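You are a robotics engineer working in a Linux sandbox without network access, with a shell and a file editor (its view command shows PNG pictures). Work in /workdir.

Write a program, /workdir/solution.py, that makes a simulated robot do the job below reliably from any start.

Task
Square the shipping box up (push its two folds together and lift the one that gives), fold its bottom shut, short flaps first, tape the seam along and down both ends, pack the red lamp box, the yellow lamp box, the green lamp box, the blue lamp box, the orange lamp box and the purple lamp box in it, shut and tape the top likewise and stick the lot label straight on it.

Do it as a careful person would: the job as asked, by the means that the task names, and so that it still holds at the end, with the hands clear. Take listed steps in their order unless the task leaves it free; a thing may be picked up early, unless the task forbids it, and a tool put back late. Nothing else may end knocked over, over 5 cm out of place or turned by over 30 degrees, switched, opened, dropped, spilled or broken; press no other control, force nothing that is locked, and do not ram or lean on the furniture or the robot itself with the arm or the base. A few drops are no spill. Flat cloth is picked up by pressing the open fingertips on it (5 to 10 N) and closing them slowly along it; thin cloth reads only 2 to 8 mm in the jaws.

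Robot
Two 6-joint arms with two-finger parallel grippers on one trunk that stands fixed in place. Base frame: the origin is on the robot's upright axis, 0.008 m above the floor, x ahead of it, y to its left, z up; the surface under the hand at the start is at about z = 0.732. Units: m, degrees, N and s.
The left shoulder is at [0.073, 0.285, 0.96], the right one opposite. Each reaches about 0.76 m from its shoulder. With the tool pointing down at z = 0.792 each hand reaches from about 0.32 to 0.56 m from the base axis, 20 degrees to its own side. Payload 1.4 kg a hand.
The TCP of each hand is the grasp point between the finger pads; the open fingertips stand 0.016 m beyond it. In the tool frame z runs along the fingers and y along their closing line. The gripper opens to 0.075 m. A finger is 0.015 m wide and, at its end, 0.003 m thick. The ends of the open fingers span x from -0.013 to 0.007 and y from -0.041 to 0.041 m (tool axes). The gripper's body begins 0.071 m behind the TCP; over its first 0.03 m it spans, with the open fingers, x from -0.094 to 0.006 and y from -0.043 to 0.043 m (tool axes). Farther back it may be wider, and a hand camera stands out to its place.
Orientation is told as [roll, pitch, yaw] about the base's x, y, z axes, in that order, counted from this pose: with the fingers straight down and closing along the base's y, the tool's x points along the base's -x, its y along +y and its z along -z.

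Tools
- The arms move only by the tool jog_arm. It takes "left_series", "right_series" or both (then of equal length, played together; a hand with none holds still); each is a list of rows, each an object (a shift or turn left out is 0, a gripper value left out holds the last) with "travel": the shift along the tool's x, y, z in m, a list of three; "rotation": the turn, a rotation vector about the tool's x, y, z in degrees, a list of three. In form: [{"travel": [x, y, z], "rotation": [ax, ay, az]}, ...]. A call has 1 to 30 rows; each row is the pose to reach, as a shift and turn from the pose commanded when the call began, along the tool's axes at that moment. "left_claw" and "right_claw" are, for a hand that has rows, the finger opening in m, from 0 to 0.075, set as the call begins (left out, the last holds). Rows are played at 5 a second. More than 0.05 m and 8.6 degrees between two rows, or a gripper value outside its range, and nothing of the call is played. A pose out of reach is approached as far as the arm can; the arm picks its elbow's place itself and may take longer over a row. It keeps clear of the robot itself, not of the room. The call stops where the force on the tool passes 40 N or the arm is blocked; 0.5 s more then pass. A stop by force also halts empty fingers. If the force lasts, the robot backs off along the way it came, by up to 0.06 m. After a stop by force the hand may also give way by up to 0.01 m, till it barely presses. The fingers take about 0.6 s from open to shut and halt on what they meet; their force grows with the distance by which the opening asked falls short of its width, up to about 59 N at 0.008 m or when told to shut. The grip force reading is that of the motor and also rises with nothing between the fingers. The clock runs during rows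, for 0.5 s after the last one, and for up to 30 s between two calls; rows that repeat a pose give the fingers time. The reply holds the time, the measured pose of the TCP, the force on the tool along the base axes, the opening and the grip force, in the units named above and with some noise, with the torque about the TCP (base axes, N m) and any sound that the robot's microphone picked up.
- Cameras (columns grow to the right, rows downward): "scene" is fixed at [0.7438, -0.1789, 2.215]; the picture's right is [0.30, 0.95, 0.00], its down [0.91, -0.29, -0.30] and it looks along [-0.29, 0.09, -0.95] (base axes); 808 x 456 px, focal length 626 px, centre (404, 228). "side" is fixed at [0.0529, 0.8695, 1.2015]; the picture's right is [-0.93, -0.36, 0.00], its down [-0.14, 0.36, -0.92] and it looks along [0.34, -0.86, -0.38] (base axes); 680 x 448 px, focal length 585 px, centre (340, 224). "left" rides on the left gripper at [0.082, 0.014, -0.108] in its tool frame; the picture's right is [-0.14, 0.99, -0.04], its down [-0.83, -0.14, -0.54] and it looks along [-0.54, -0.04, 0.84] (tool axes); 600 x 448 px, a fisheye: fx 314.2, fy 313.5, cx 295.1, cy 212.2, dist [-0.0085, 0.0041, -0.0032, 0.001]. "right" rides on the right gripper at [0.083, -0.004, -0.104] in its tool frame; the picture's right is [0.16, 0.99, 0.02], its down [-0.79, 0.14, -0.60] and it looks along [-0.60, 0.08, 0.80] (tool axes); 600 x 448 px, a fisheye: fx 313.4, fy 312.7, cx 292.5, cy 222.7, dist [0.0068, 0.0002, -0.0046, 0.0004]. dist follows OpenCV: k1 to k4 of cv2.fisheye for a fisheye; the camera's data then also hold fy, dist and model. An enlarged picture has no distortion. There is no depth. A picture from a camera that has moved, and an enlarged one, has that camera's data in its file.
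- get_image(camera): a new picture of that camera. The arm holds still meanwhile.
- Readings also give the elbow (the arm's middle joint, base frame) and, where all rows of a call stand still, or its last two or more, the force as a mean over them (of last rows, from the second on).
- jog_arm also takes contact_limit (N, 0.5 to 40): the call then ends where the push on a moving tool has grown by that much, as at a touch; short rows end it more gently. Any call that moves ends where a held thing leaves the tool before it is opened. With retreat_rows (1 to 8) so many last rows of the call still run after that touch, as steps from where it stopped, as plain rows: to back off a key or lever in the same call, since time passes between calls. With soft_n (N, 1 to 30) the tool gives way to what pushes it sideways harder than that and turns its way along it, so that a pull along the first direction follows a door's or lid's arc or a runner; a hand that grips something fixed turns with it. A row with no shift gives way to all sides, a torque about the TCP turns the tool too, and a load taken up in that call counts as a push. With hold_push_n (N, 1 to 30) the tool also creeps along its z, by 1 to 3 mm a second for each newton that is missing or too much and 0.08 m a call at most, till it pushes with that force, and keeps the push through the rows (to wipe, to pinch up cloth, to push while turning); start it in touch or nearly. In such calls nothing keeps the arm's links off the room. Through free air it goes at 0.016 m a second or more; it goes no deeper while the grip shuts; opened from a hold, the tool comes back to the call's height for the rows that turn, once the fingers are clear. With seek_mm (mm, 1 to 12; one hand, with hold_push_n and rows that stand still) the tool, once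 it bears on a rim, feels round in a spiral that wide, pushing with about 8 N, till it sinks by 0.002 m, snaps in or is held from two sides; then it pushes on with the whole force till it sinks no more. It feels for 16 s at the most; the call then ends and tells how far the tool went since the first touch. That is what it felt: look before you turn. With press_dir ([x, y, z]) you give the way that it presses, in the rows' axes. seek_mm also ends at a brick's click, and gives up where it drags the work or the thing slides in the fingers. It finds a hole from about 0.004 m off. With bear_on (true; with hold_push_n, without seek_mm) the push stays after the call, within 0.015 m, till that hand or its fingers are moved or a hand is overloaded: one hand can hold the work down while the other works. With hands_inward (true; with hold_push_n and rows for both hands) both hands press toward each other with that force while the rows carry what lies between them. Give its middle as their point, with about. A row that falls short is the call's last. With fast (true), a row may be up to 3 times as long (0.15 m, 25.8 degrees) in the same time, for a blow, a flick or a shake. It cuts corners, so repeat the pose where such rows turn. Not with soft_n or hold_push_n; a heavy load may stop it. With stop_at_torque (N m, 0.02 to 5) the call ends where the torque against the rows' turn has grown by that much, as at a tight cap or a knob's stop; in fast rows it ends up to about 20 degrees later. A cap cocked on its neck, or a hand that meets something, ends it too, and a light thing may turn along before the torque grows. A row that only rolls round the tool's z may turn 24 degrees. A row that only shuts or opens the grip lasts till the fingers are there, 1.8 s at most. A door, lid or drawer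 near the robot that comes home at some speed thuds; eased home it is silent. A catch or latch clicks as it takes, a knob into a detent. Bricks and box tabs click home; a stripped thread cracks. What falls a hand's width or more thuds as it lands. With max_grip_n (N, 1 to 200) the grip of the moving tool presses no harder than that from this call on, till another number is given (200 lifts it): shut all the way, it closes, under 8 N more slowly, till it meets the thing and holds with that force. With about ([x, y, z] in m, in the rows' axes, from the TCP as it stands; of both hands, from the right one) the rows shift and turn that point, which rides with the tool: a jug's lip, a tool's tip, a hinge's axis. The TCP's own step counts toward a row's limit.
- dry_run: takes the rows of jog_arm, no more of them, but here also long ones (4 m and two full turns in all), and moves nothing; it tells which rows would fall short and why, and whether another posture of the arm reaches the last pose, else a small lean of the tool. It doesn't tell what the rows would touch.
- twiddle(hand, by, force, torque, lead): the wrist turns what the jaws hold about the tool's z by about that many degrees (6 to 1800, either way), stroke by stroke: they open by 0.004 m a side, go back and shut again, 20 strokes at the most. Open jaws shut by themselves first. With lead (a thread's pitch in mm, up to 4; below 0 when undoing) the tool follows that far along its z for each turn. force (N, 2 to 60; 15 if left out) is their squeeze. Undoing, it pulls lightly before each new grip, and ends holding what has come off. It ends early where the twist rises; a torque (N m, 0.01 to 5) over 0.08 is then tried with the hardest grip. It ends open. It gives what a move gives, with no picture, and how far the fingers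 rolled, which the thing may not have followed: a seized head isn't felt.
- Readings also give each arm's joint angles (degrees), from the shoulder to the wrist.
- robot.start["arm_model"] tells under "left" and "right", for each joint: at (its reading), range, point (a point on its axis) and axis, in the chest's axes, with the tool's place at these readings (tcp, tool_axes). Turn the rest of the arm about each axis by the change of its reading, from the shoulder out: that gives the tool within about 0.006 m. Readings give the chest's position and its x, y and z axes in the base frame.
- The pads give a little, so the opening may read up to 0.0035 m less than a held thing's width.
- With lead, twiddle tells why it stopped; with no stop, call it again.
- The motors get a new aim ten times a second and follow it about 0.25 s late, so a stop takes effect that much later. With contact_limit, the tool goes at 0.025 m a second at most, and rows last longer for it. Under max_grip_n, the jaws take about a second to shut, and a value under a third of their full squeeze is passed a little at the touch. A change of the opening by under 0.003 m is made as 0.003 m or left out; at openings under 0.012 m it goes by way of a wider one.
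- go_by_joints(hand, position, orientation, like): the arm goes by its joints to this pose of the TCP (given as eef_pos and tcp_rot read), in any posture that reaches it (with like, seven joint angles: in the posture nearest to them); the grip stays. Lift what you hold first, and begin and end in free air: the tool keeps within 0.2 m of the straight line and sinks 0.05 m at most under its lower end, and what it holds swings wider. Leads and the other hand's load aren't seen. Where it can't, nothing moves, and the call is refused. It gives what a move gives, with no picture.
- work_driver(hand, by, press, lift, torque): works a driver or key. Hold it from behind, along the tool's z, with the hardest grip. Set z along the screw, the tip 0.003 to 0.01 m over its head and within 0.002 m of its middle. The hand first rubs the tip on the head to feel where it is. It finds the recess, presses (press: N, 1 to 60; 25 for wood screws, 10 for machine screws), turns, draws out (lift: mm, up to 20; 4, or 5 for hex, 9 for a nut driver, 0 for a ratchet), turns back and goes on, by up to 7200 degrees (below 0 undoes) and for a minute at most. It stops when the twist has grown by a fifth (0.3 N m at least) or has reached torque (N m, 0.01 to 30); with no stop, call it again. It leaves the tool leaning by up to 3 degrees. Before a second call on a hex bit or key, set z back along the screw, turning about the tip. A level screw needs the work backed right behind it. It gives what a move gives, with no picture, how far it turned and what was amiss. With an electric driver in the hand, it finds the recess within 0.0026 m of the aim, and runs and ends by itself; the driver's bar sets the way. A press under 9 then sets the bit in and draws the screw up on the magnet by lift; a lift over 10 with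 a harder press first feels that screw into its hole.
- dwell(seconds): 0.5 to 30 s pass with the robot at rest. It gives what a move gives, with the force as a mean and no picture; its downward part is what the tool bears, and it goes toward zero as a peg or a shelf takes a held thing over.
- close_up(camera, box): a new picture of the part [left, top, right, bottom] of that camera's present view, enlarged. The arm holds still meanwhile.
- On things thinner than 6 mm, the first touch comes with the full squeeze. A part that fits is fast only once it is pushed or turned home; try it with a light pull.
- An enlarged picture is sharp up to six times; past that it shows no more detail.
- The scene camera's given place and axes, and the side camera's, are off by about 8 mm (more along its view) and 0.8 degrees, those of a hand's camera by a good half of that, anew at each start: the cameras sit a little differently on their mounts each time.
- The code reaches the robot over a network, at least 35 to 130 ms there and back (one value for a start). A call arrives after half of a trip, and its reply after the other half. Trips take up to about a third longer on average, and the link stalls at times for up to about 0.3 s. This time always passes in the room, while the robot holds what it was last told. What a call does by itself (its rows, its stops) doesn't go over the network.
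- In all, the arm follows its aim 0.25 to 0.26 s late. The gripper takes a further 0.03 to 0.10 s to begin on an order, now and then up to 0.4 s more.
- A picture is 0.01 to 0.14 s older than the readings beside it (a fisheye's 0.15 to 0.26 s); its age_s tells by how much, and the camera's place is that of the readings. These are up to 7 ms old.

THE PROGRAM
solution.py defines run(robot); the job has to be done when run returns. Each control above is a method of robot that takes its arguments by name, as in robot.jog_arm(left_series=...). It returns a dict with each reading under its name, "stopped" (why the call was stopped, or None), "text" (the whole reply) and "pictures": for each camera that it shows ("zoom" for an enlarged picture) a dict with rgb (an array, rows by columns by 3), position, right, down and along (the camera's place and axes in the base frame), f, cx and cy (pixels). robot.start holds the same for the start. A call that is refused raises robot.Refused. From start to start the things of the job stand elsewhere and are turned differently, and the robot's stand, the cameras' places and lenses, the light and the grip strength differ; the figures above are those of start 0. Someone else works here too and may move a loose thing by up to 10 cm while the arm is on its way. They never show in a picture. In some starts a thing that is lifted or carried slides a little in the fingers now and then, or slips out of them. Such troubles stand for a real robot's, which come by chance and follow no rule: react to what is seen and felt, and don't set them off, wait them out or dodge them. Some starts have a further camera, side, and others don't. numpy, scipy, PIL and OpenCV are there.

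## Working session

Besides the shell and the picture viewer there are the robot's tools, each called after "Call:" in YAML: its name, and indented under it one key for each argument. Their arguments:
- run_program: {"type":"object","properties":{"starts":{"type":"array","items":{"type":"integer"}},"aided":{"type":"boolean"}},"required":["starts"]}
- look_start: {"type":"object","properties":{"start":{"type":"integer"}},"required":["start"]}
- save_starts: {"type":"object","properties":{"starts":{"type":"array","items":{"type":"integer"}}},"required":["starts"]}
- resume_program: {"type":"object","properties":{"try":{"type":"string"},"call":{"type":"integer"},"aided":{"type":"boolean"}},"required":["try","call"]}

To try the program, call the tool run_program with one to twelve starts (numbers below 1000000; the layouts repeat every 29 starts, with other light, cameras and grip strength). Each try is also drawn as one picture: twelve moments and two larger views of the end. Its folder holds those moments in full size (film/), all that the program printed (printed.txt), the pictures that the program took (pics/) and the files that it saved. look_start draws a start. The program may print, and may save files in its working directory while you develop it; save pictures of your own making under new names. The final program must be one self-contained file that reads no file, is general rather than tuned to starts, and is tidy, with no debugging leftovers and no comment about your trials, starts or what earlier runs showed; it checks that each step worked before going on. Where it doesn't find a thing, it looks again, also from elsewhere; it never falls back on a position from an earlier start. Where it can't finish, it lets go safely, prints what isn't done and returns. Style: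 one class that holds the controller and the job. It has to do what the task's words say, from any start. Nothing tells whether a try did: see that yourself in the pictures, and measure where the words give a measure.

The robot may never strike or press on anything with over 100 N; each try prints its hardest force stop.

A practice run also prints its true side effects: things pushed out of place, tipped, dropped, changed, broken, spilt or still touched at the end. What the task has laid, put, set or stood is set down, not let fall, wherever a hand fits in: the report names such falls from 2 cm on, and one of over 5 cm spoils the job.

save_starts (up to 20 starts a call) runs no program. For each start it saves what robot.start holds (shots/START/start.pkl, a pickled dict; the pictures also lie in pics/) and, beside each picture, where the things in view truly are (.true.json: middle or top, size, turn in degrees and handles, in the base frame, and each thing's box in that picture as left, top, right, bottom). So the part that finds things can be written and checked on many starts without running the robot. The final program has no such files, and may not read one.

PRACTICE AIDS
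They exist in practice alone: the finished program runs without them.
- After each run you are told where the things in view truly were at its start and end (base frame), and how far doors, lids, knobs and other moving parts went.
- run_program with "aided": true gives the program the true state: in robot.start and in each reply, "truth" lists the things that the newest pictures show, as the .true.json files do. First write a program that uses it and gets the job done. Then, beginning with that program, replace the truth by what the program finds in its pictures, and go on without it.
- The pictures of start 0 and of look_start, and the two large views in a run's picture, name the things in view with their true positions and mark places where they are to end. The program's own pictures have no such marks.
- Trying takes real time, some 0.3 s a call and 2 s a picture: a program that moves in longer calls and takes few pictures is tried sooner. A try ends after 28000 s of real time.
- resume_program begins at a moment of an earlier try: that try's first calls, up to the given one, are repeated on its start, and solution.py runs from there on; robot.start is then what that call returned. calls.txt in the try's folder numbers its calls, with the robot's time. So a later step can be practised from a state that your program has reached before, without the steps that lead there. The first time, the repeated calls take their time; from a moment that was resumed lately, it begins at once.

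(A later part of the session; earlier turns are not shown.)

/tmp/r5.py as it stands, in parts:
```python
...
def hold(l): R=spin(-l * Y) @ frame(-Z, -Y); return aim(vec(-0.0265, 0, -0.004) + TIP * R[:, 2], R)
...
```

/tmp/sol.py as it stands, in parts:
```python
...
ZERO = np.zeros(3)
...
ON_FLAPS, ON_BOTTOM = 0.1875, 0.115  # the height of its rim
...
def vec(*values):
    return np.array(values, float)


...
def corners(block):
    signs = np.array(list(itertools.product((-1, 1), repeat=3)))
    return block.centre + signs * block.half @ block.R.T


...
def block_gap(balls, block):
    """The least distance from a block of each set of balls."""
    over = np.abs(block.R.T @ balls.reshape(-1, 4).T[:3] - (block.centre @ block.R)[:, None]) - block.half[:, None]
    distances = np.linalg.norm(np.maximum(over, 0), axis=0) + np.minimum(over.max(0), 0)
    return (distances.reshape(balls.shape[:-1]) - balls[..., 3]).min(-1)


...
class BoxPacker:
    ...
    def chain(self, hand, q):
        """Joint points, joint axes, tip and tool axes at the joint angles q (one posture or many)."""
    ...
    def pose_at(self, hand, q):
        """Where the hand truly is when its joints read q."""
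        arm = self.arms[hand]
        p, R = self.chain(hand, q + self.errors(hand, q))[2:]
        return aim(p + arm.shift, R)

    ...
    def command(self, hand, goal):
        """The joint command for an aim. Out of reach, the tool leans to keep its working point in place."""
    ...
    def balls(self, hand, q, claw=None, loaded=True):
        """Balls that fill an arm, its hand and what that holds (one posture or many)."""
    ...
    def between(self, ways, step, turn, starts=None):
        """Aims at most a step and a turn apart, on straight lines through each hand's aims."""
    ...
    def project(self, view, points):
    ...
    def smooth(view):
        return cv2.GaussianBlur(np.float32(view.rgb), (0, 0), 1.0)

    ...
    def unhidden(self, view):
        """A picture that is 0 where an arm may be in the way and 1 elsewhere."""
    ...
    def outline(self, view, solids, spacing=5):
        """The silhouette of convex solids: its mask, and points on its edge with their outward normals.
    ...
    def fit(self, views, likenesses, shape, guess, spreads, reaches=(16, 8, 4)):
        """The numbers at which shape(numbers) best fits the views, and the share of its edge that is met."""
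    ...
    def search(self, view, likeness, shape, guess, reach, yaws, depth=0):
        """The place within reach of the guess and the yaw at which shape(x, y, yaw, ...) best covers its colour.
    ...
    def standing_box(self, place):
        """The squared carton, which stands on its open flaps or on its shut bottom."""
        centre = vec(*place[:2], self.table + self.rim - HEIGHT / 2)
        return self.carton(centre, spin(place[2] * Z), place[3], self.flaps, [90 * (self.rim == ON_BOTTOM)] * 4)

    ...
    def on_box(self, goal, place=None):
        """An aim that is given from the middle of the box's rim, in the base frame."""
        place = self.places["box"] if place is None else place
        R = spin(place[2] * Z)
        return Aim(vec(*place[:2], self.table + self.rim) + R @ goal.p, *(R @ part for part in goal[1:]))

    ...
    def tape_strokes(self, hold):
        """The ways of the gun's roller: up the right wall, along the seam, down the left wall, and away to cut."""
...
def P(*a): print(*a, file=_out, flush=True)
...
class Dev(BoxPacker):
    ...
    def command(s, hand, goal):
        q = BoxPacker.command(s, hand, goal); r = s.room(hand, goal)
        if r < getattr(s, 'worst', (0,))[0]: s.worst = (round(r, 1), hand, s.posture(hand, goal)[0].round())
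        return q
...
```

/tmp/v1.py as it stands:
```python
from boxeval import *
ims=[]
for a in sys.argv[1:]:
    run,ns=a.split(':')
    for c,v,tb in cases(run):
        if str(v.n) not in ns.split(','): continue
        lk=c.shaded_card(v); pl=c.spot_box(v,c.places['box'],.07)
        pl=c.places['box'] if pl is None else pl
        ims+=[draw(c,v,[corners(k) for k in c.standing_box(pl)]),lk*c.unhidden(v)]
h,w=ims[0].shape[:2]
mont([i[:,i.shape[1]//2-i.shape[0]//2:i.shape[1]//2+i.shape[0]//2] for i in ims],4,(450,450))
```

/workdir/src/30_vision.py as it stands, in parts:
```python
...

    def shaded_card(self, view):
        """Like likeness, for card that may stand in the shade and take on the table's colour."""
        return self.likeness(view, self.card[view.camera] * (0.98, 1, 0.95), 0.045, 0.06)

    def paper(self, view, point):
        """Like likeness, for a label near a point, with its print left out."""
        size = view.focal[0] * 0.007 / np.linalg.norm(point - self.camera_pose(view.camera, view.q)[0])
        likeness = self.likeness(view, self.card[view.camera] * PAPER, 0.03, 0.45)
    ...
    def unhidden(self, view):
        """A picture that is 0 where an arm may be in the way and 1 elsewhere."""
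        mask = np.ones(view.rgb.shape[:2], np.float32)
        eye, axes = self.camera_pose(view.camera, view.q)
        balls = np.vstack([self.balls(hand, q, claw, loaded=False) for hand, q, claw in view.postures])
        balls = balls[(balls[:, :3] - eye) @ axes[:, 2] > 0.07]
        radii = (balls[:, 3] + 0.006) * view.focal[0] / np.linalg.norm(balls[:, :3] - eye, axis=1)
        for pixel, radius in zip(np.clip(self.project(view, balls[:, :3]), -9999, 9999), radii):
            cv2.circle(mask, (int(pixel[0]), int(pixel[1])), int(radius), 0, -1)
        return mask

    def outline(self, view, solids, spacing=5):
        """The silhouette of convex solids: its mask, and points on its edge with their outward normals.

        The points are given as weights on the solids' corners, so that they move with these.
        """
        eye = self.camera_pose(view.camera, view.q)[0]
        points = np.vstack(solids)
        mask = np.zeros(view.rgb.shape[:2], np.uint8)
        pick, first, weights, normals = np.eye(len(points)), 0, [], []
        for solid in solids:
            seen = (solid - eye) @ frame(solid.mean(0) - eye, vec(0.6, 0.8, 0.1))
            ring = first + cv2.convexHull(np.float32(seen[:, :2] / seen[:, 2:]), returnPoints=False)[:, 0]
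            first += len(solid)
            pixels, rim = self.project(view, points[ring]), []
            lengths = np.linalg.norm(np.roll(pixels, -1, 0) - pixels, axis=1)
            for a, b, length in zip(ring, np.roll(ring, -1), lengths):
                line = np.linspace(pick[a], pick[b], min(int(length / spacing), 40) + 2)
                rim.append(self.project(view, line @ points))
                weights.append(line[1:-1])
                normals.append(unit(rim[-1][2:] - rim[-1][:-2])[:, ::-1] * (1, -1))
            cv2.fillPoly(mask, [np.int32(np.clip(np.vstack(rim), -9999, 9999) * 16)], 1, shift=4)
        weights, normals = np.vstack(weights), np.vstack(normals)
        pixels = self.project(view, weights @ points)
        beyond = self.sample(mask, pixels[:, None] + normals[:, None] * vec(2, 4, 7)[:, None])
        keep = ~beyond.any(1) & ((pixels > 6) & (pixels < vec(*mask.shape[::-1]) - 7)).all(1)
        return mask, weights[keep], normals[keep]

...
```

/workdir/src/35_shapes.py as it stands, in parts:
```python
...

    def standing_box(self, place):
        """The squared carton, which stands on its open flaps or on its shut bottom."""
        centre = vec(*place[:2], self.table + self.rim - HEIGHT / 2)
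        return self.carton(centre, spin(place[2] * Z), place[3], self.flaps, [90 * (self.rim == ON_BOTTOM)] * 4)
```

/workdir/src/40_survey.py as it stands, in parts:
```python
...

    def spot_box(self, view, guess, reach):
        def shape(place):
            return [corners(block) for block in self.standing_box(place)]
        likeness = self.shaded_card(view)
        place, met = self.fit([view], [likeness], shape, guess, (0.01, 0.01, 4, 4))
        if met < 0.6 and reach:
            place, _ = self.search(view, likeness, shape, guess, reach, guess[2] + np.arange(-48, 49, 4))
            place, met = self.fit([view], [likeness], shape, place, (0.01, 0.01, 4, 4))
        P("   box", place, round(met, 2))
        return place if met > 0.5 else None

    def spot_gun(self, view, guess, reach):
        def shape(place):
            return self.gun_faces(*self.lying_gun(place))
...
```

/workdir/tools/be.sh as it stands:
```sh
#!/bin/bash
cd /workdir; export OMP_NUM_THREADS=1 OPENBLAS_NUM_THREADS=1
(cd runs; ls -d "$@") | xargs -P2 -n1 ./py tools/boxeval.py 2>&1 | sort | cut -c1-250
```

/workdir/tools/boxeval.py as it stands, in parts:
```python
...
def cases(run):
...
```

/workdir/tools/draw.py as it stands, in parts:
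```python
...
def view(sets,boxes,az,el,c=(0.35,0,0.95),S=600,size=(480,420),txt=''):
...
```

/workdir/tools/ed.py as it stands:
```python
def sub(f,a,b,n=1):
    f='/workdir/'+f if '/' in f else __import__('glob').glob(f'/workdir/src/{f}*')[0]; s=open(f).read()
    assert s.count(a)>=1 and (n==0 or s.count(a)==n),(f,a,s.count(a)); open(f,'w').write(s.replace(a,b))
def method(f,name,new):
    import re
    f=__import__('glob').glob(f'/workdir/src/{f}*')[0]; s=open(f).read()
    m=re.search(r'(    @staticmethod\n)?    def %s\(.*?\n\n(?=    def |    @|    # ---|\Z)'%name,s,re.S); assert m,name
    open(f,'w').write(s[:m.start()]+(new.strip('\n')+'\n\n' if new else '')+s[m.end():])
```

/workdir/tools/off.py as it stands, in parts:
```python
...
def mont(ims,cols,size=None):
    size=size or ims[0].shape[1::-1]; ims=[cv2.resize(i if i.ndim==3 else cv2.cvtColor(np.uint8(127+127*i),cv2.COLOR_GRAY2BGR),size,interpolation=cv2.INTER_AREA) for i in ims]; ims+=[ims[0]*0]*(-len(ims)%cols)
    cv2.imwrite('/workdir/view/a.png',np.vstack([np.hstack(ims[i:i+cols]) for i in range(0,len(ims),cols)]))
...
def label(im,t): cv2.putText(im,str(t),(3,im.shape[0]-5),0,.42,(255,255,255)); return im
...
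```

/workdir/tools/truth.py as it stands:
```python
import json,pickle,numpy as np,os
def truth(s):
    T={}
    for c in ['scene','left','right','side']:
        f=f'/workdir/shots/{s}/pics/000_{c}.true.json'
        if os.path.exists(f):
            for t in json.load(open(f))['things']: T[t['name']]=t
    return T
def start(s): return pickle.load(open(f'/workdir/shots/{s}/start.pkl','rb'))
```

View /workdir/view/a.png

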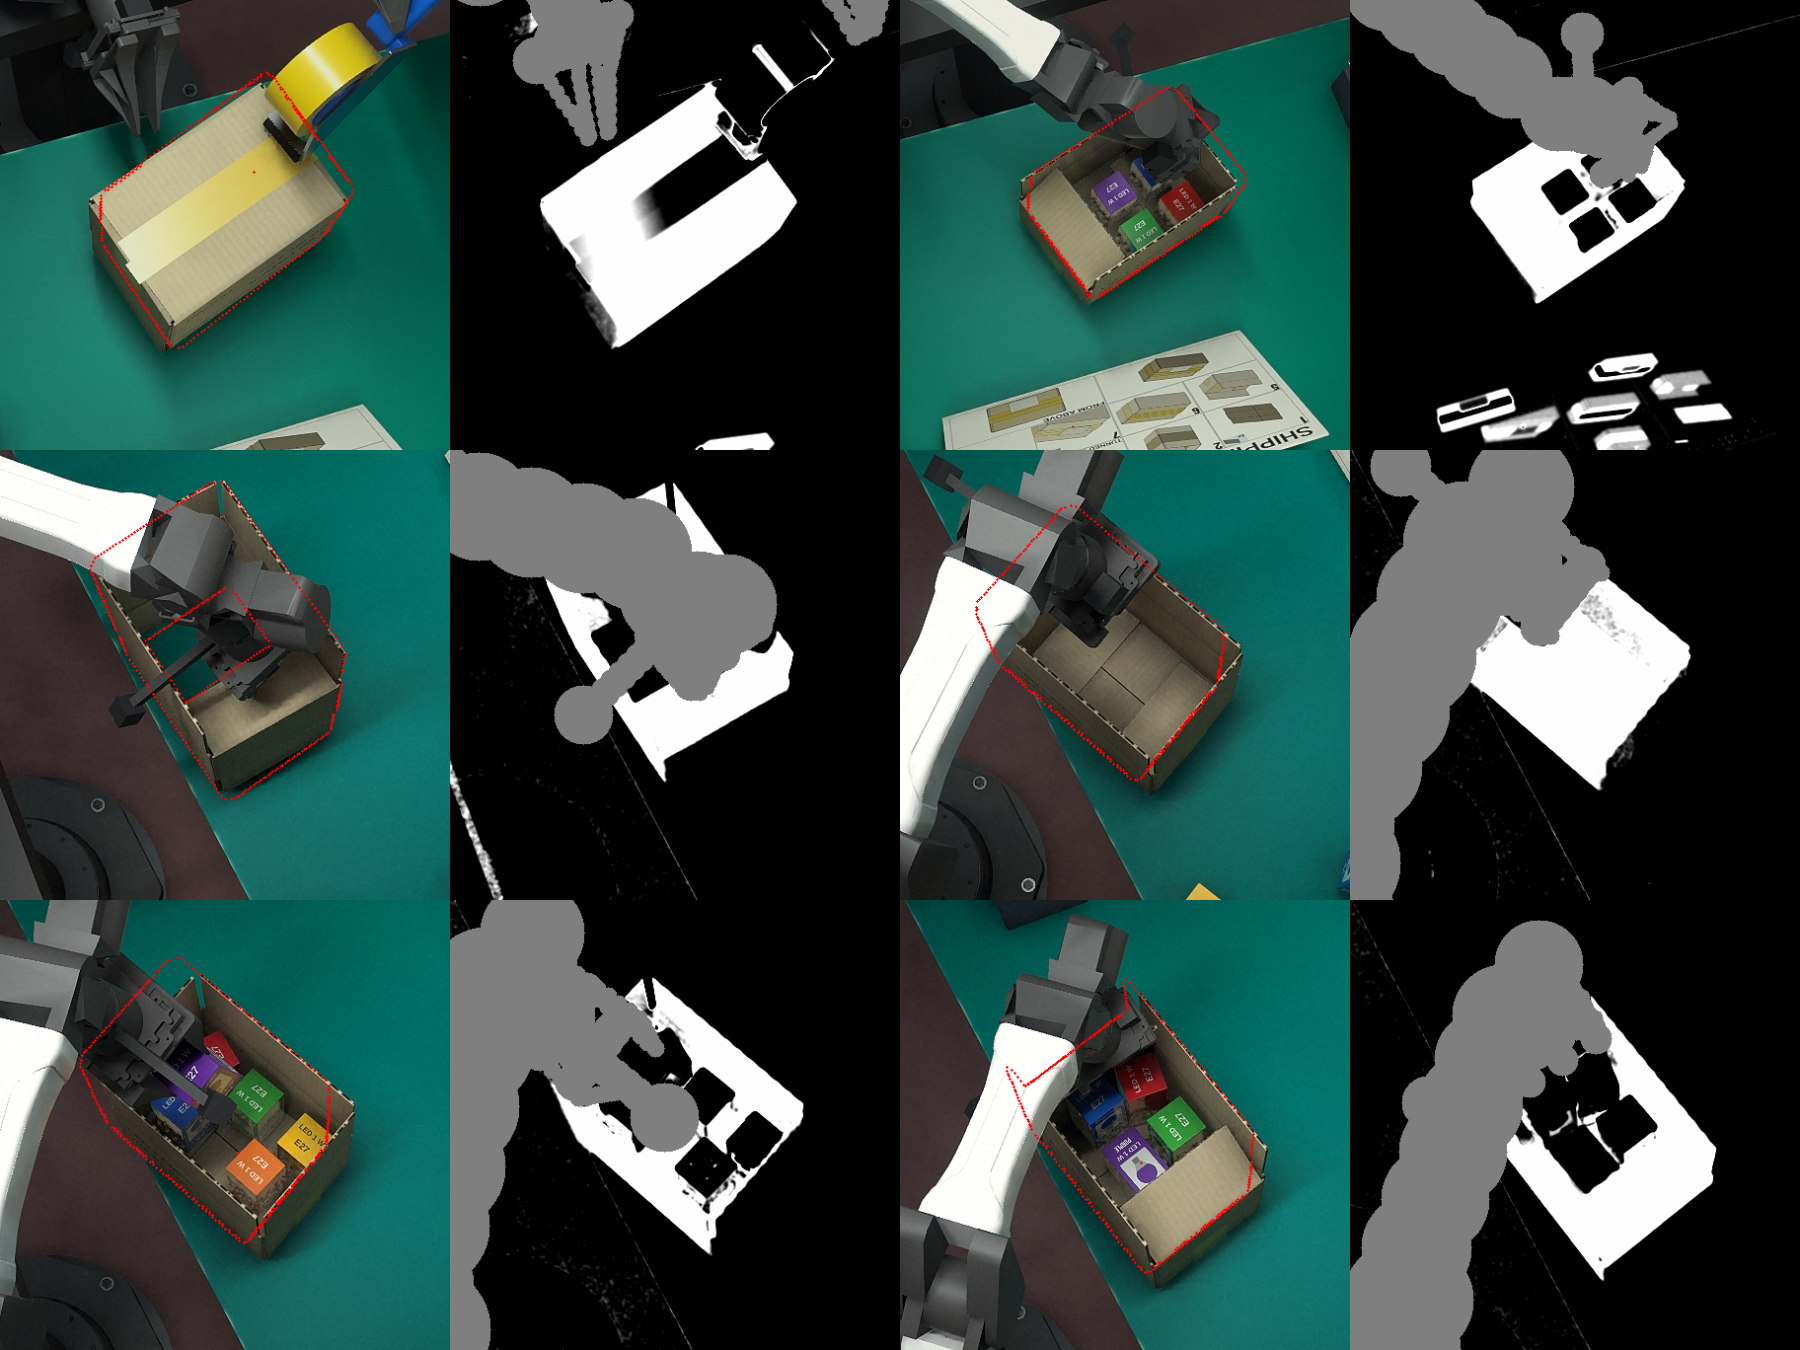

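```bash
cd /workdir && cat > /tmp/v2.py <<'E'
from boxeval import *
ims=[]
for run in ('104_start0','104_start1','104_start2','104_start7','104_start9','095_start6','084_start15','082_start8'):
    H=np.zeros((2,300,400))
    try:
      for c,v,tb in cases(run):
        pl=vec(*tb,87.4 if c.rim==ON_FLAPS else 92.5)
        m=c.outline(v,[corners(k) for k in c.standing_box(pl)])[0]; un=c.unhidden(v)>0
        cs=cv2.findContours(m,cv2.RETR_EXTERNAL,cv2.CHAIN_APPROX_SIMPLE)[0]; cv2.fillPoly(m,cs,1)
        K=lambda n:np.ones((n,n)); ins=(cv2.erode(m,K(13))>0)&(cv2.erode(m,K(33))==0)&un; out=(cv2.dilate(m,K(41))>0)&(cv2.dilate(m,K(17))==0)&un
        r=np.log((c.smooth(v)+1)/c.card['scene']); a,b=r[...,0]-r[...,1],r[...,2]-r[...,1]
        for i,s in enumerate((ins,out)): H[i]+=np.histogram2d(-b[s],a[s],(300,400),((-.8,.7),(-1.4,.6)))[0]
    except Exception as e: print(run,e)
    im=np.zeros((300,400,3),np.uint8); im[...,2]=np.clip(np.log1p(H[0])*55,0,255); im[...,1]=np.clip(np.log1p(H[1])*55,0,255)
    im[::40,:,0]=160; im[:,::40,0]=160; im[160,:,0]=255; im[:,280,0]=255; ims.append(label(im,run))
mont(ims,4)
E
./py /tmp/v2.py
```

```text
082_start8 'box'
```

View /workdir/view/a.png

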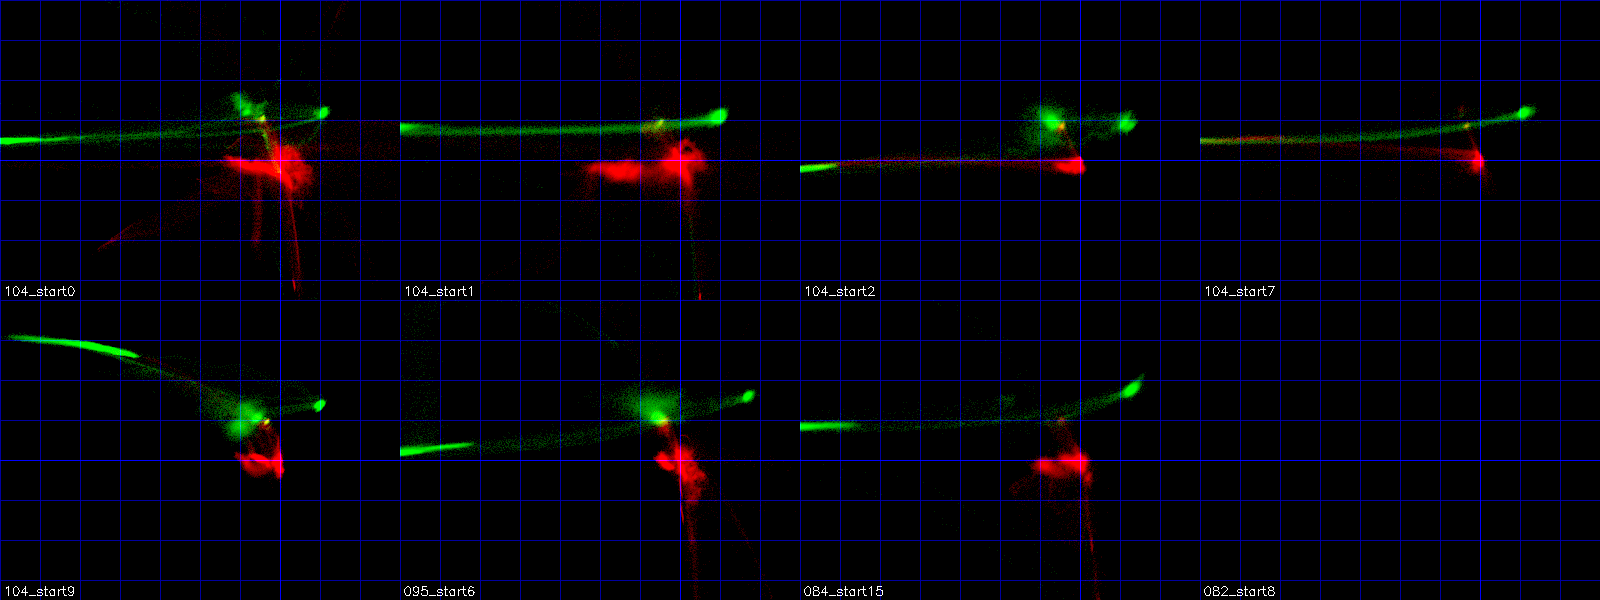

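```bash
cd /workdir && ./py - <<'E'
from ed import *
method('30','shaded_card','''
    def shaded_card(self, view):
        """Like likeness, for card that may be taped, or stand in the shade and take on the table's colour."""
        red, green, blue = np.moveaxis(np.log((self.smooth(view) + 1) / self.card[view.camera]), -1, 0)
        margins = (0.41 - np.abs(red - green + 0.19)) / 0.05, (0.43 - np.abs(blue - green + 0.32)) / 0.025
        return np.float32(np.clip(np.minimum(*margins), -1, 1))
''')
sub('30','''        weights, normals = np.vstack(weights), np.vstack(normals)
''','''        cv2.fillPoly(mask, cv2.findContours(mask, cv2.RETR_EXTERNAL, cv2.CHAIN_APPROX_SIMPLE)[0], 1)
        weights, normals = np.vstack(weights), np.vstack(normals)
''')
sub('30','''            cv2.circle(mask, (int(pixel[0]), int(pixel[1])), int(radius), 0, -1)
''','''            cv2.circle(mask, (int(pixel[0]), int(pixel[1])), int(radius), 0, -1)
        for hand, q, _ in view.postures:
            load, pose = self.arms[hand].load, self.pose_at(hand, q)
            if load and load.weight and hand != view.camera:
                cv2.fillConvexPoly(mask, cv2.convexHull(np.int32(self.project(view, pose.p + load.balls[:, :3] @ pose.R.T))), 0)
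''')
sub('30','where an arm may be in the way','where an arm or its load may be in the way')
E
bash tools/be.sh 104_start{0,1,2,7,9} 095_start6 093_start6 084_start15
```

```text
084_start15 12 bias [-1.2 -0.1  0.6] rms [0.6 0.8 0.4]
093_start6 5 bias [ 0.6 -0.7  0.3] rms [0.7 0.8 0.4]
095_start6 15 bias [2.1 0.9 0. ] rms [1.  0.4 0.2]
104_start0 35 bias [-0.6 -3.8 -0. ] rms [0.8 1.3 0.5] 168:-1,-5,2
104_start1 37 bias [ 0.9  0.7 -0.3] rms [9.3 0.7 0.3] 442:-56,-1,0
104_start2 13 bias [ 0.4 -1.3  0.6] rms [0.8 1.9 0.4] 167:0,5,0
104_start7 13 bias [-0.1 -1.4  0.2] rms [0.9 2.2 0.5] 160:0,6,0 163:1,5,0
104_start9 13 bias [-0.1 -2.  -0.1] rms [0.4 1.7 0.2]
```

```bash
cd /workdir && ./py - <<'E'
from ed import *
method('40','spot_box','''
    def spot_box(self, view, guess, reach):
        """The place of the standing box, whose flaps may lean a little more or less than thought."""
        def shape(numbers):
            return [corners(block) for block in self.standing_box(numbers[:4], numbers[4:])]
        likeness, guess, spreads = self.shaded_card(view), np.r_[guess, self.flaps], (0.01, 0.01, 4, 2, 2, 2, 2, 2)
        place, met = self.fit([view], [likeness], shape, guess, spreads)
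        if met < 0.7:
            start, _ = self.search(view, likeness, shape, guess, reach, guess[2] + np.arange(-48, 49, 4))
            place, met = max((place, met), self.fit([view], [likeness], shape, start, spreads), key=lambda fit: fit[1])
        P("   box", place.round(3), round(met, 2))
        return place[:4] if met > 0.5 else None
''')
sub('35','def standing_box(self, place):','def standing_box(self, place, flaps=None):')
sub('35','place[3], self.flaps, [90','place[3], self.flaps if flaps is None else flaps, [90')
E
bash tools/be.sh 104_start{0,1,2,7,9} 095_start6 093_start6 084_start15; ./py /tmp/v1.py 104_start0:168,357 104_start1:442 104_start2:167 104_start7:160,163
```

```text
084_start15 12 bias [-1.3  0.   0.6] rms [0.4 0.7 0.3]
093_start6 5 bias [ 0.6 -0.7  0.3] rms [0.4 0.7 0.4]
095_start6 15 bias [1.1 0.8 0. ] rms [1.1 0.4 0.2]
104_start0 35 bias [-0.8 -3.5 -0. ] rms [0.7 1.3 0.4] 168:-1,-5,2
104_start1 37 bias [ 0.9  1.1 -0.2] rms [0.6 0.7 0.2]
104_start2 13 bias [ 0.3 -1.1  0.4] rms [0.4 1.9 0.4] 167:0,5,0
104_start7 13 bias [-0.  -0.9  0.2] rms [0.5 2.2 0.3] 160:0,5,0 163:0,5,0
104_start9 13 bias [-0.3 -1.9 -0.2] rms [0.4 1.7 0.2]
```

View /workdir/view/a.png

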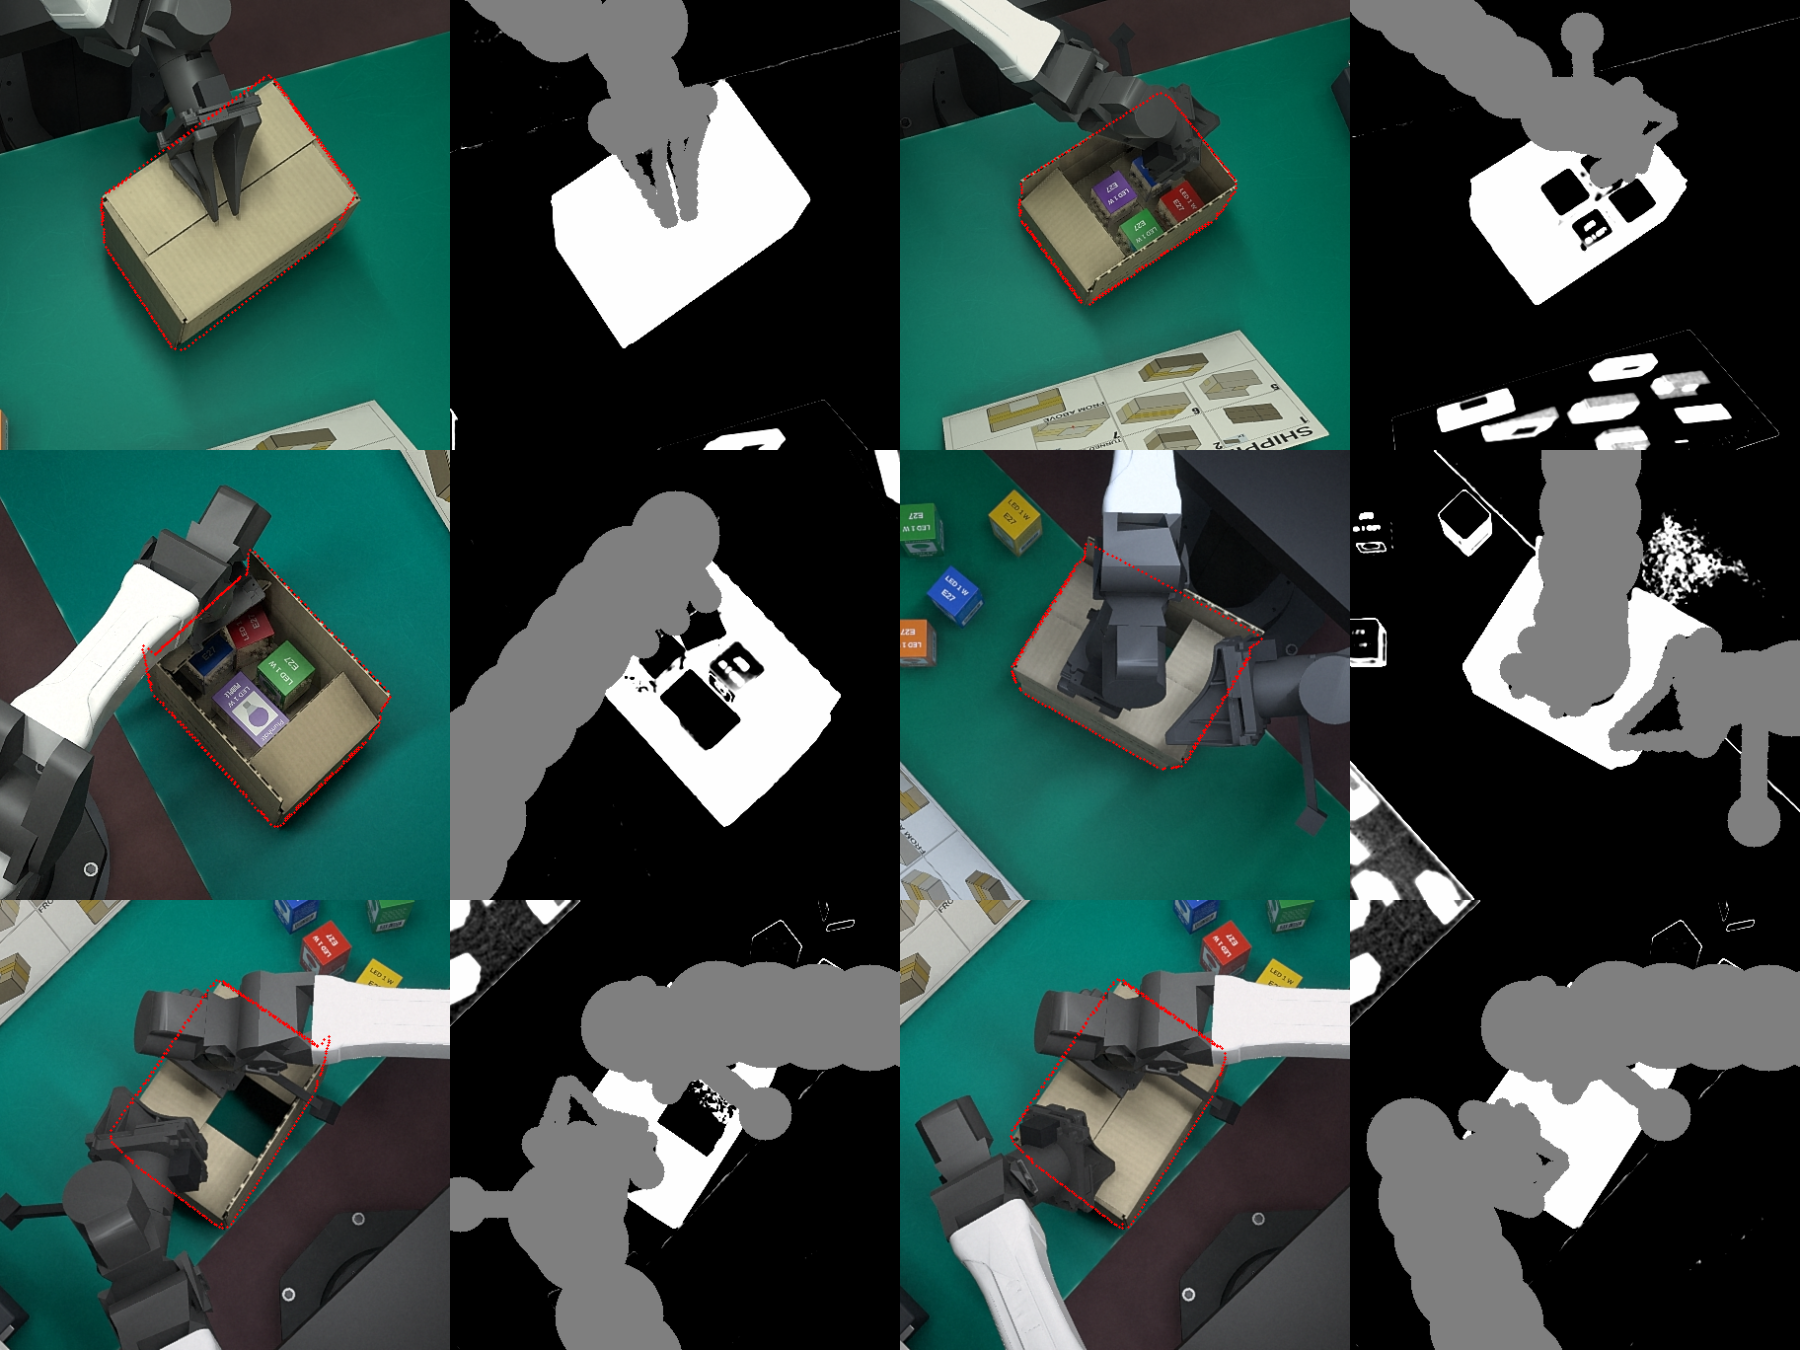

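```bash
cd /workdir && cat > /tmp/c1.py <<'E'
from off import *
def pair(b,ql,qr):
    A,B=b.balls('left',ql,None,False),b.balls('right',qr,None,False)
    D=cdist(A[:,:3],B[:,:3])-A[:,3:]-B[:,3]; i,j=np.unravel_index(D.argmin(),D.shape); return round(D.min()*1000),int(i),int(j)
def nominal(b):
    for a in b.arms.values(): a.offsets=a.offsets*0; a.shift=ZERO
for run in ('104_start0','104_start1','104_start2','104_start7','104_start9','093_start6','096_start6'):
    d=glob.glob(f'/workdir/runs/{run}')[0]; S=pickle.load(open(d+'/log.pkl','rb'))['states']
    for n in sorted(k for k in S if isinstance(k,int)):
        b=Dev(SimpleNamespace(start={}),pickle.loads(zlib.decompress(S[n]))); l=b.arms['left'].load
        if l and l.name=='gun' and 'box' in b.places and l.slide.any(): break
    st=b.tape_strokes(l.hold); rows=b.between({'left':[b.on_box(g) for g in st.start+st.up+st.onto+st.press]},.01,6)['left']
    Q=[b.command('left',g) for g in rows]; qr=b.arms['right'].commanded
    G=[b.command('right',g) for g in b.between({'right':[b.on_box(g) for g in st.give_way]},.015,6)['right']]
    print(run,n,b.places['box'][:3].round(3),'lean',round(np.degrees(np.arccos(-l.hold.R[2,2]))),'offs',b.arms['left'].offsets[3:].round(1),b.arms['right'].offsets[3:].round(1))
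    print('  true',*[pair(b,q,qr)[0] for q in Q])
    nominal(b); print('  nomi',*[pair(b,q,qr)[0] for q in Q],min(pair(b,q,qr) for q in Q))
    print('  body',*['%d/%d'%tuple(1000*block_gap(b.balls('right',q)[8:],k) for k in b.obstacles['robot']) for q in G[-7:]],len(G), b.chain('right',G[-1])[0][3:5].round(3).tolist())
E
./py /tmp/c1.py
```

```text
Traceback (most recent call last):
  File "/tmp/c1.py", line 11, in <module>
    if l and l.name=='gun' and 'box' in b.places and l.slide.any(): break
                                                     ^^^^^^^
AttributeError: 'types.SimpleNamespace' object has no attribute 'slide'
```

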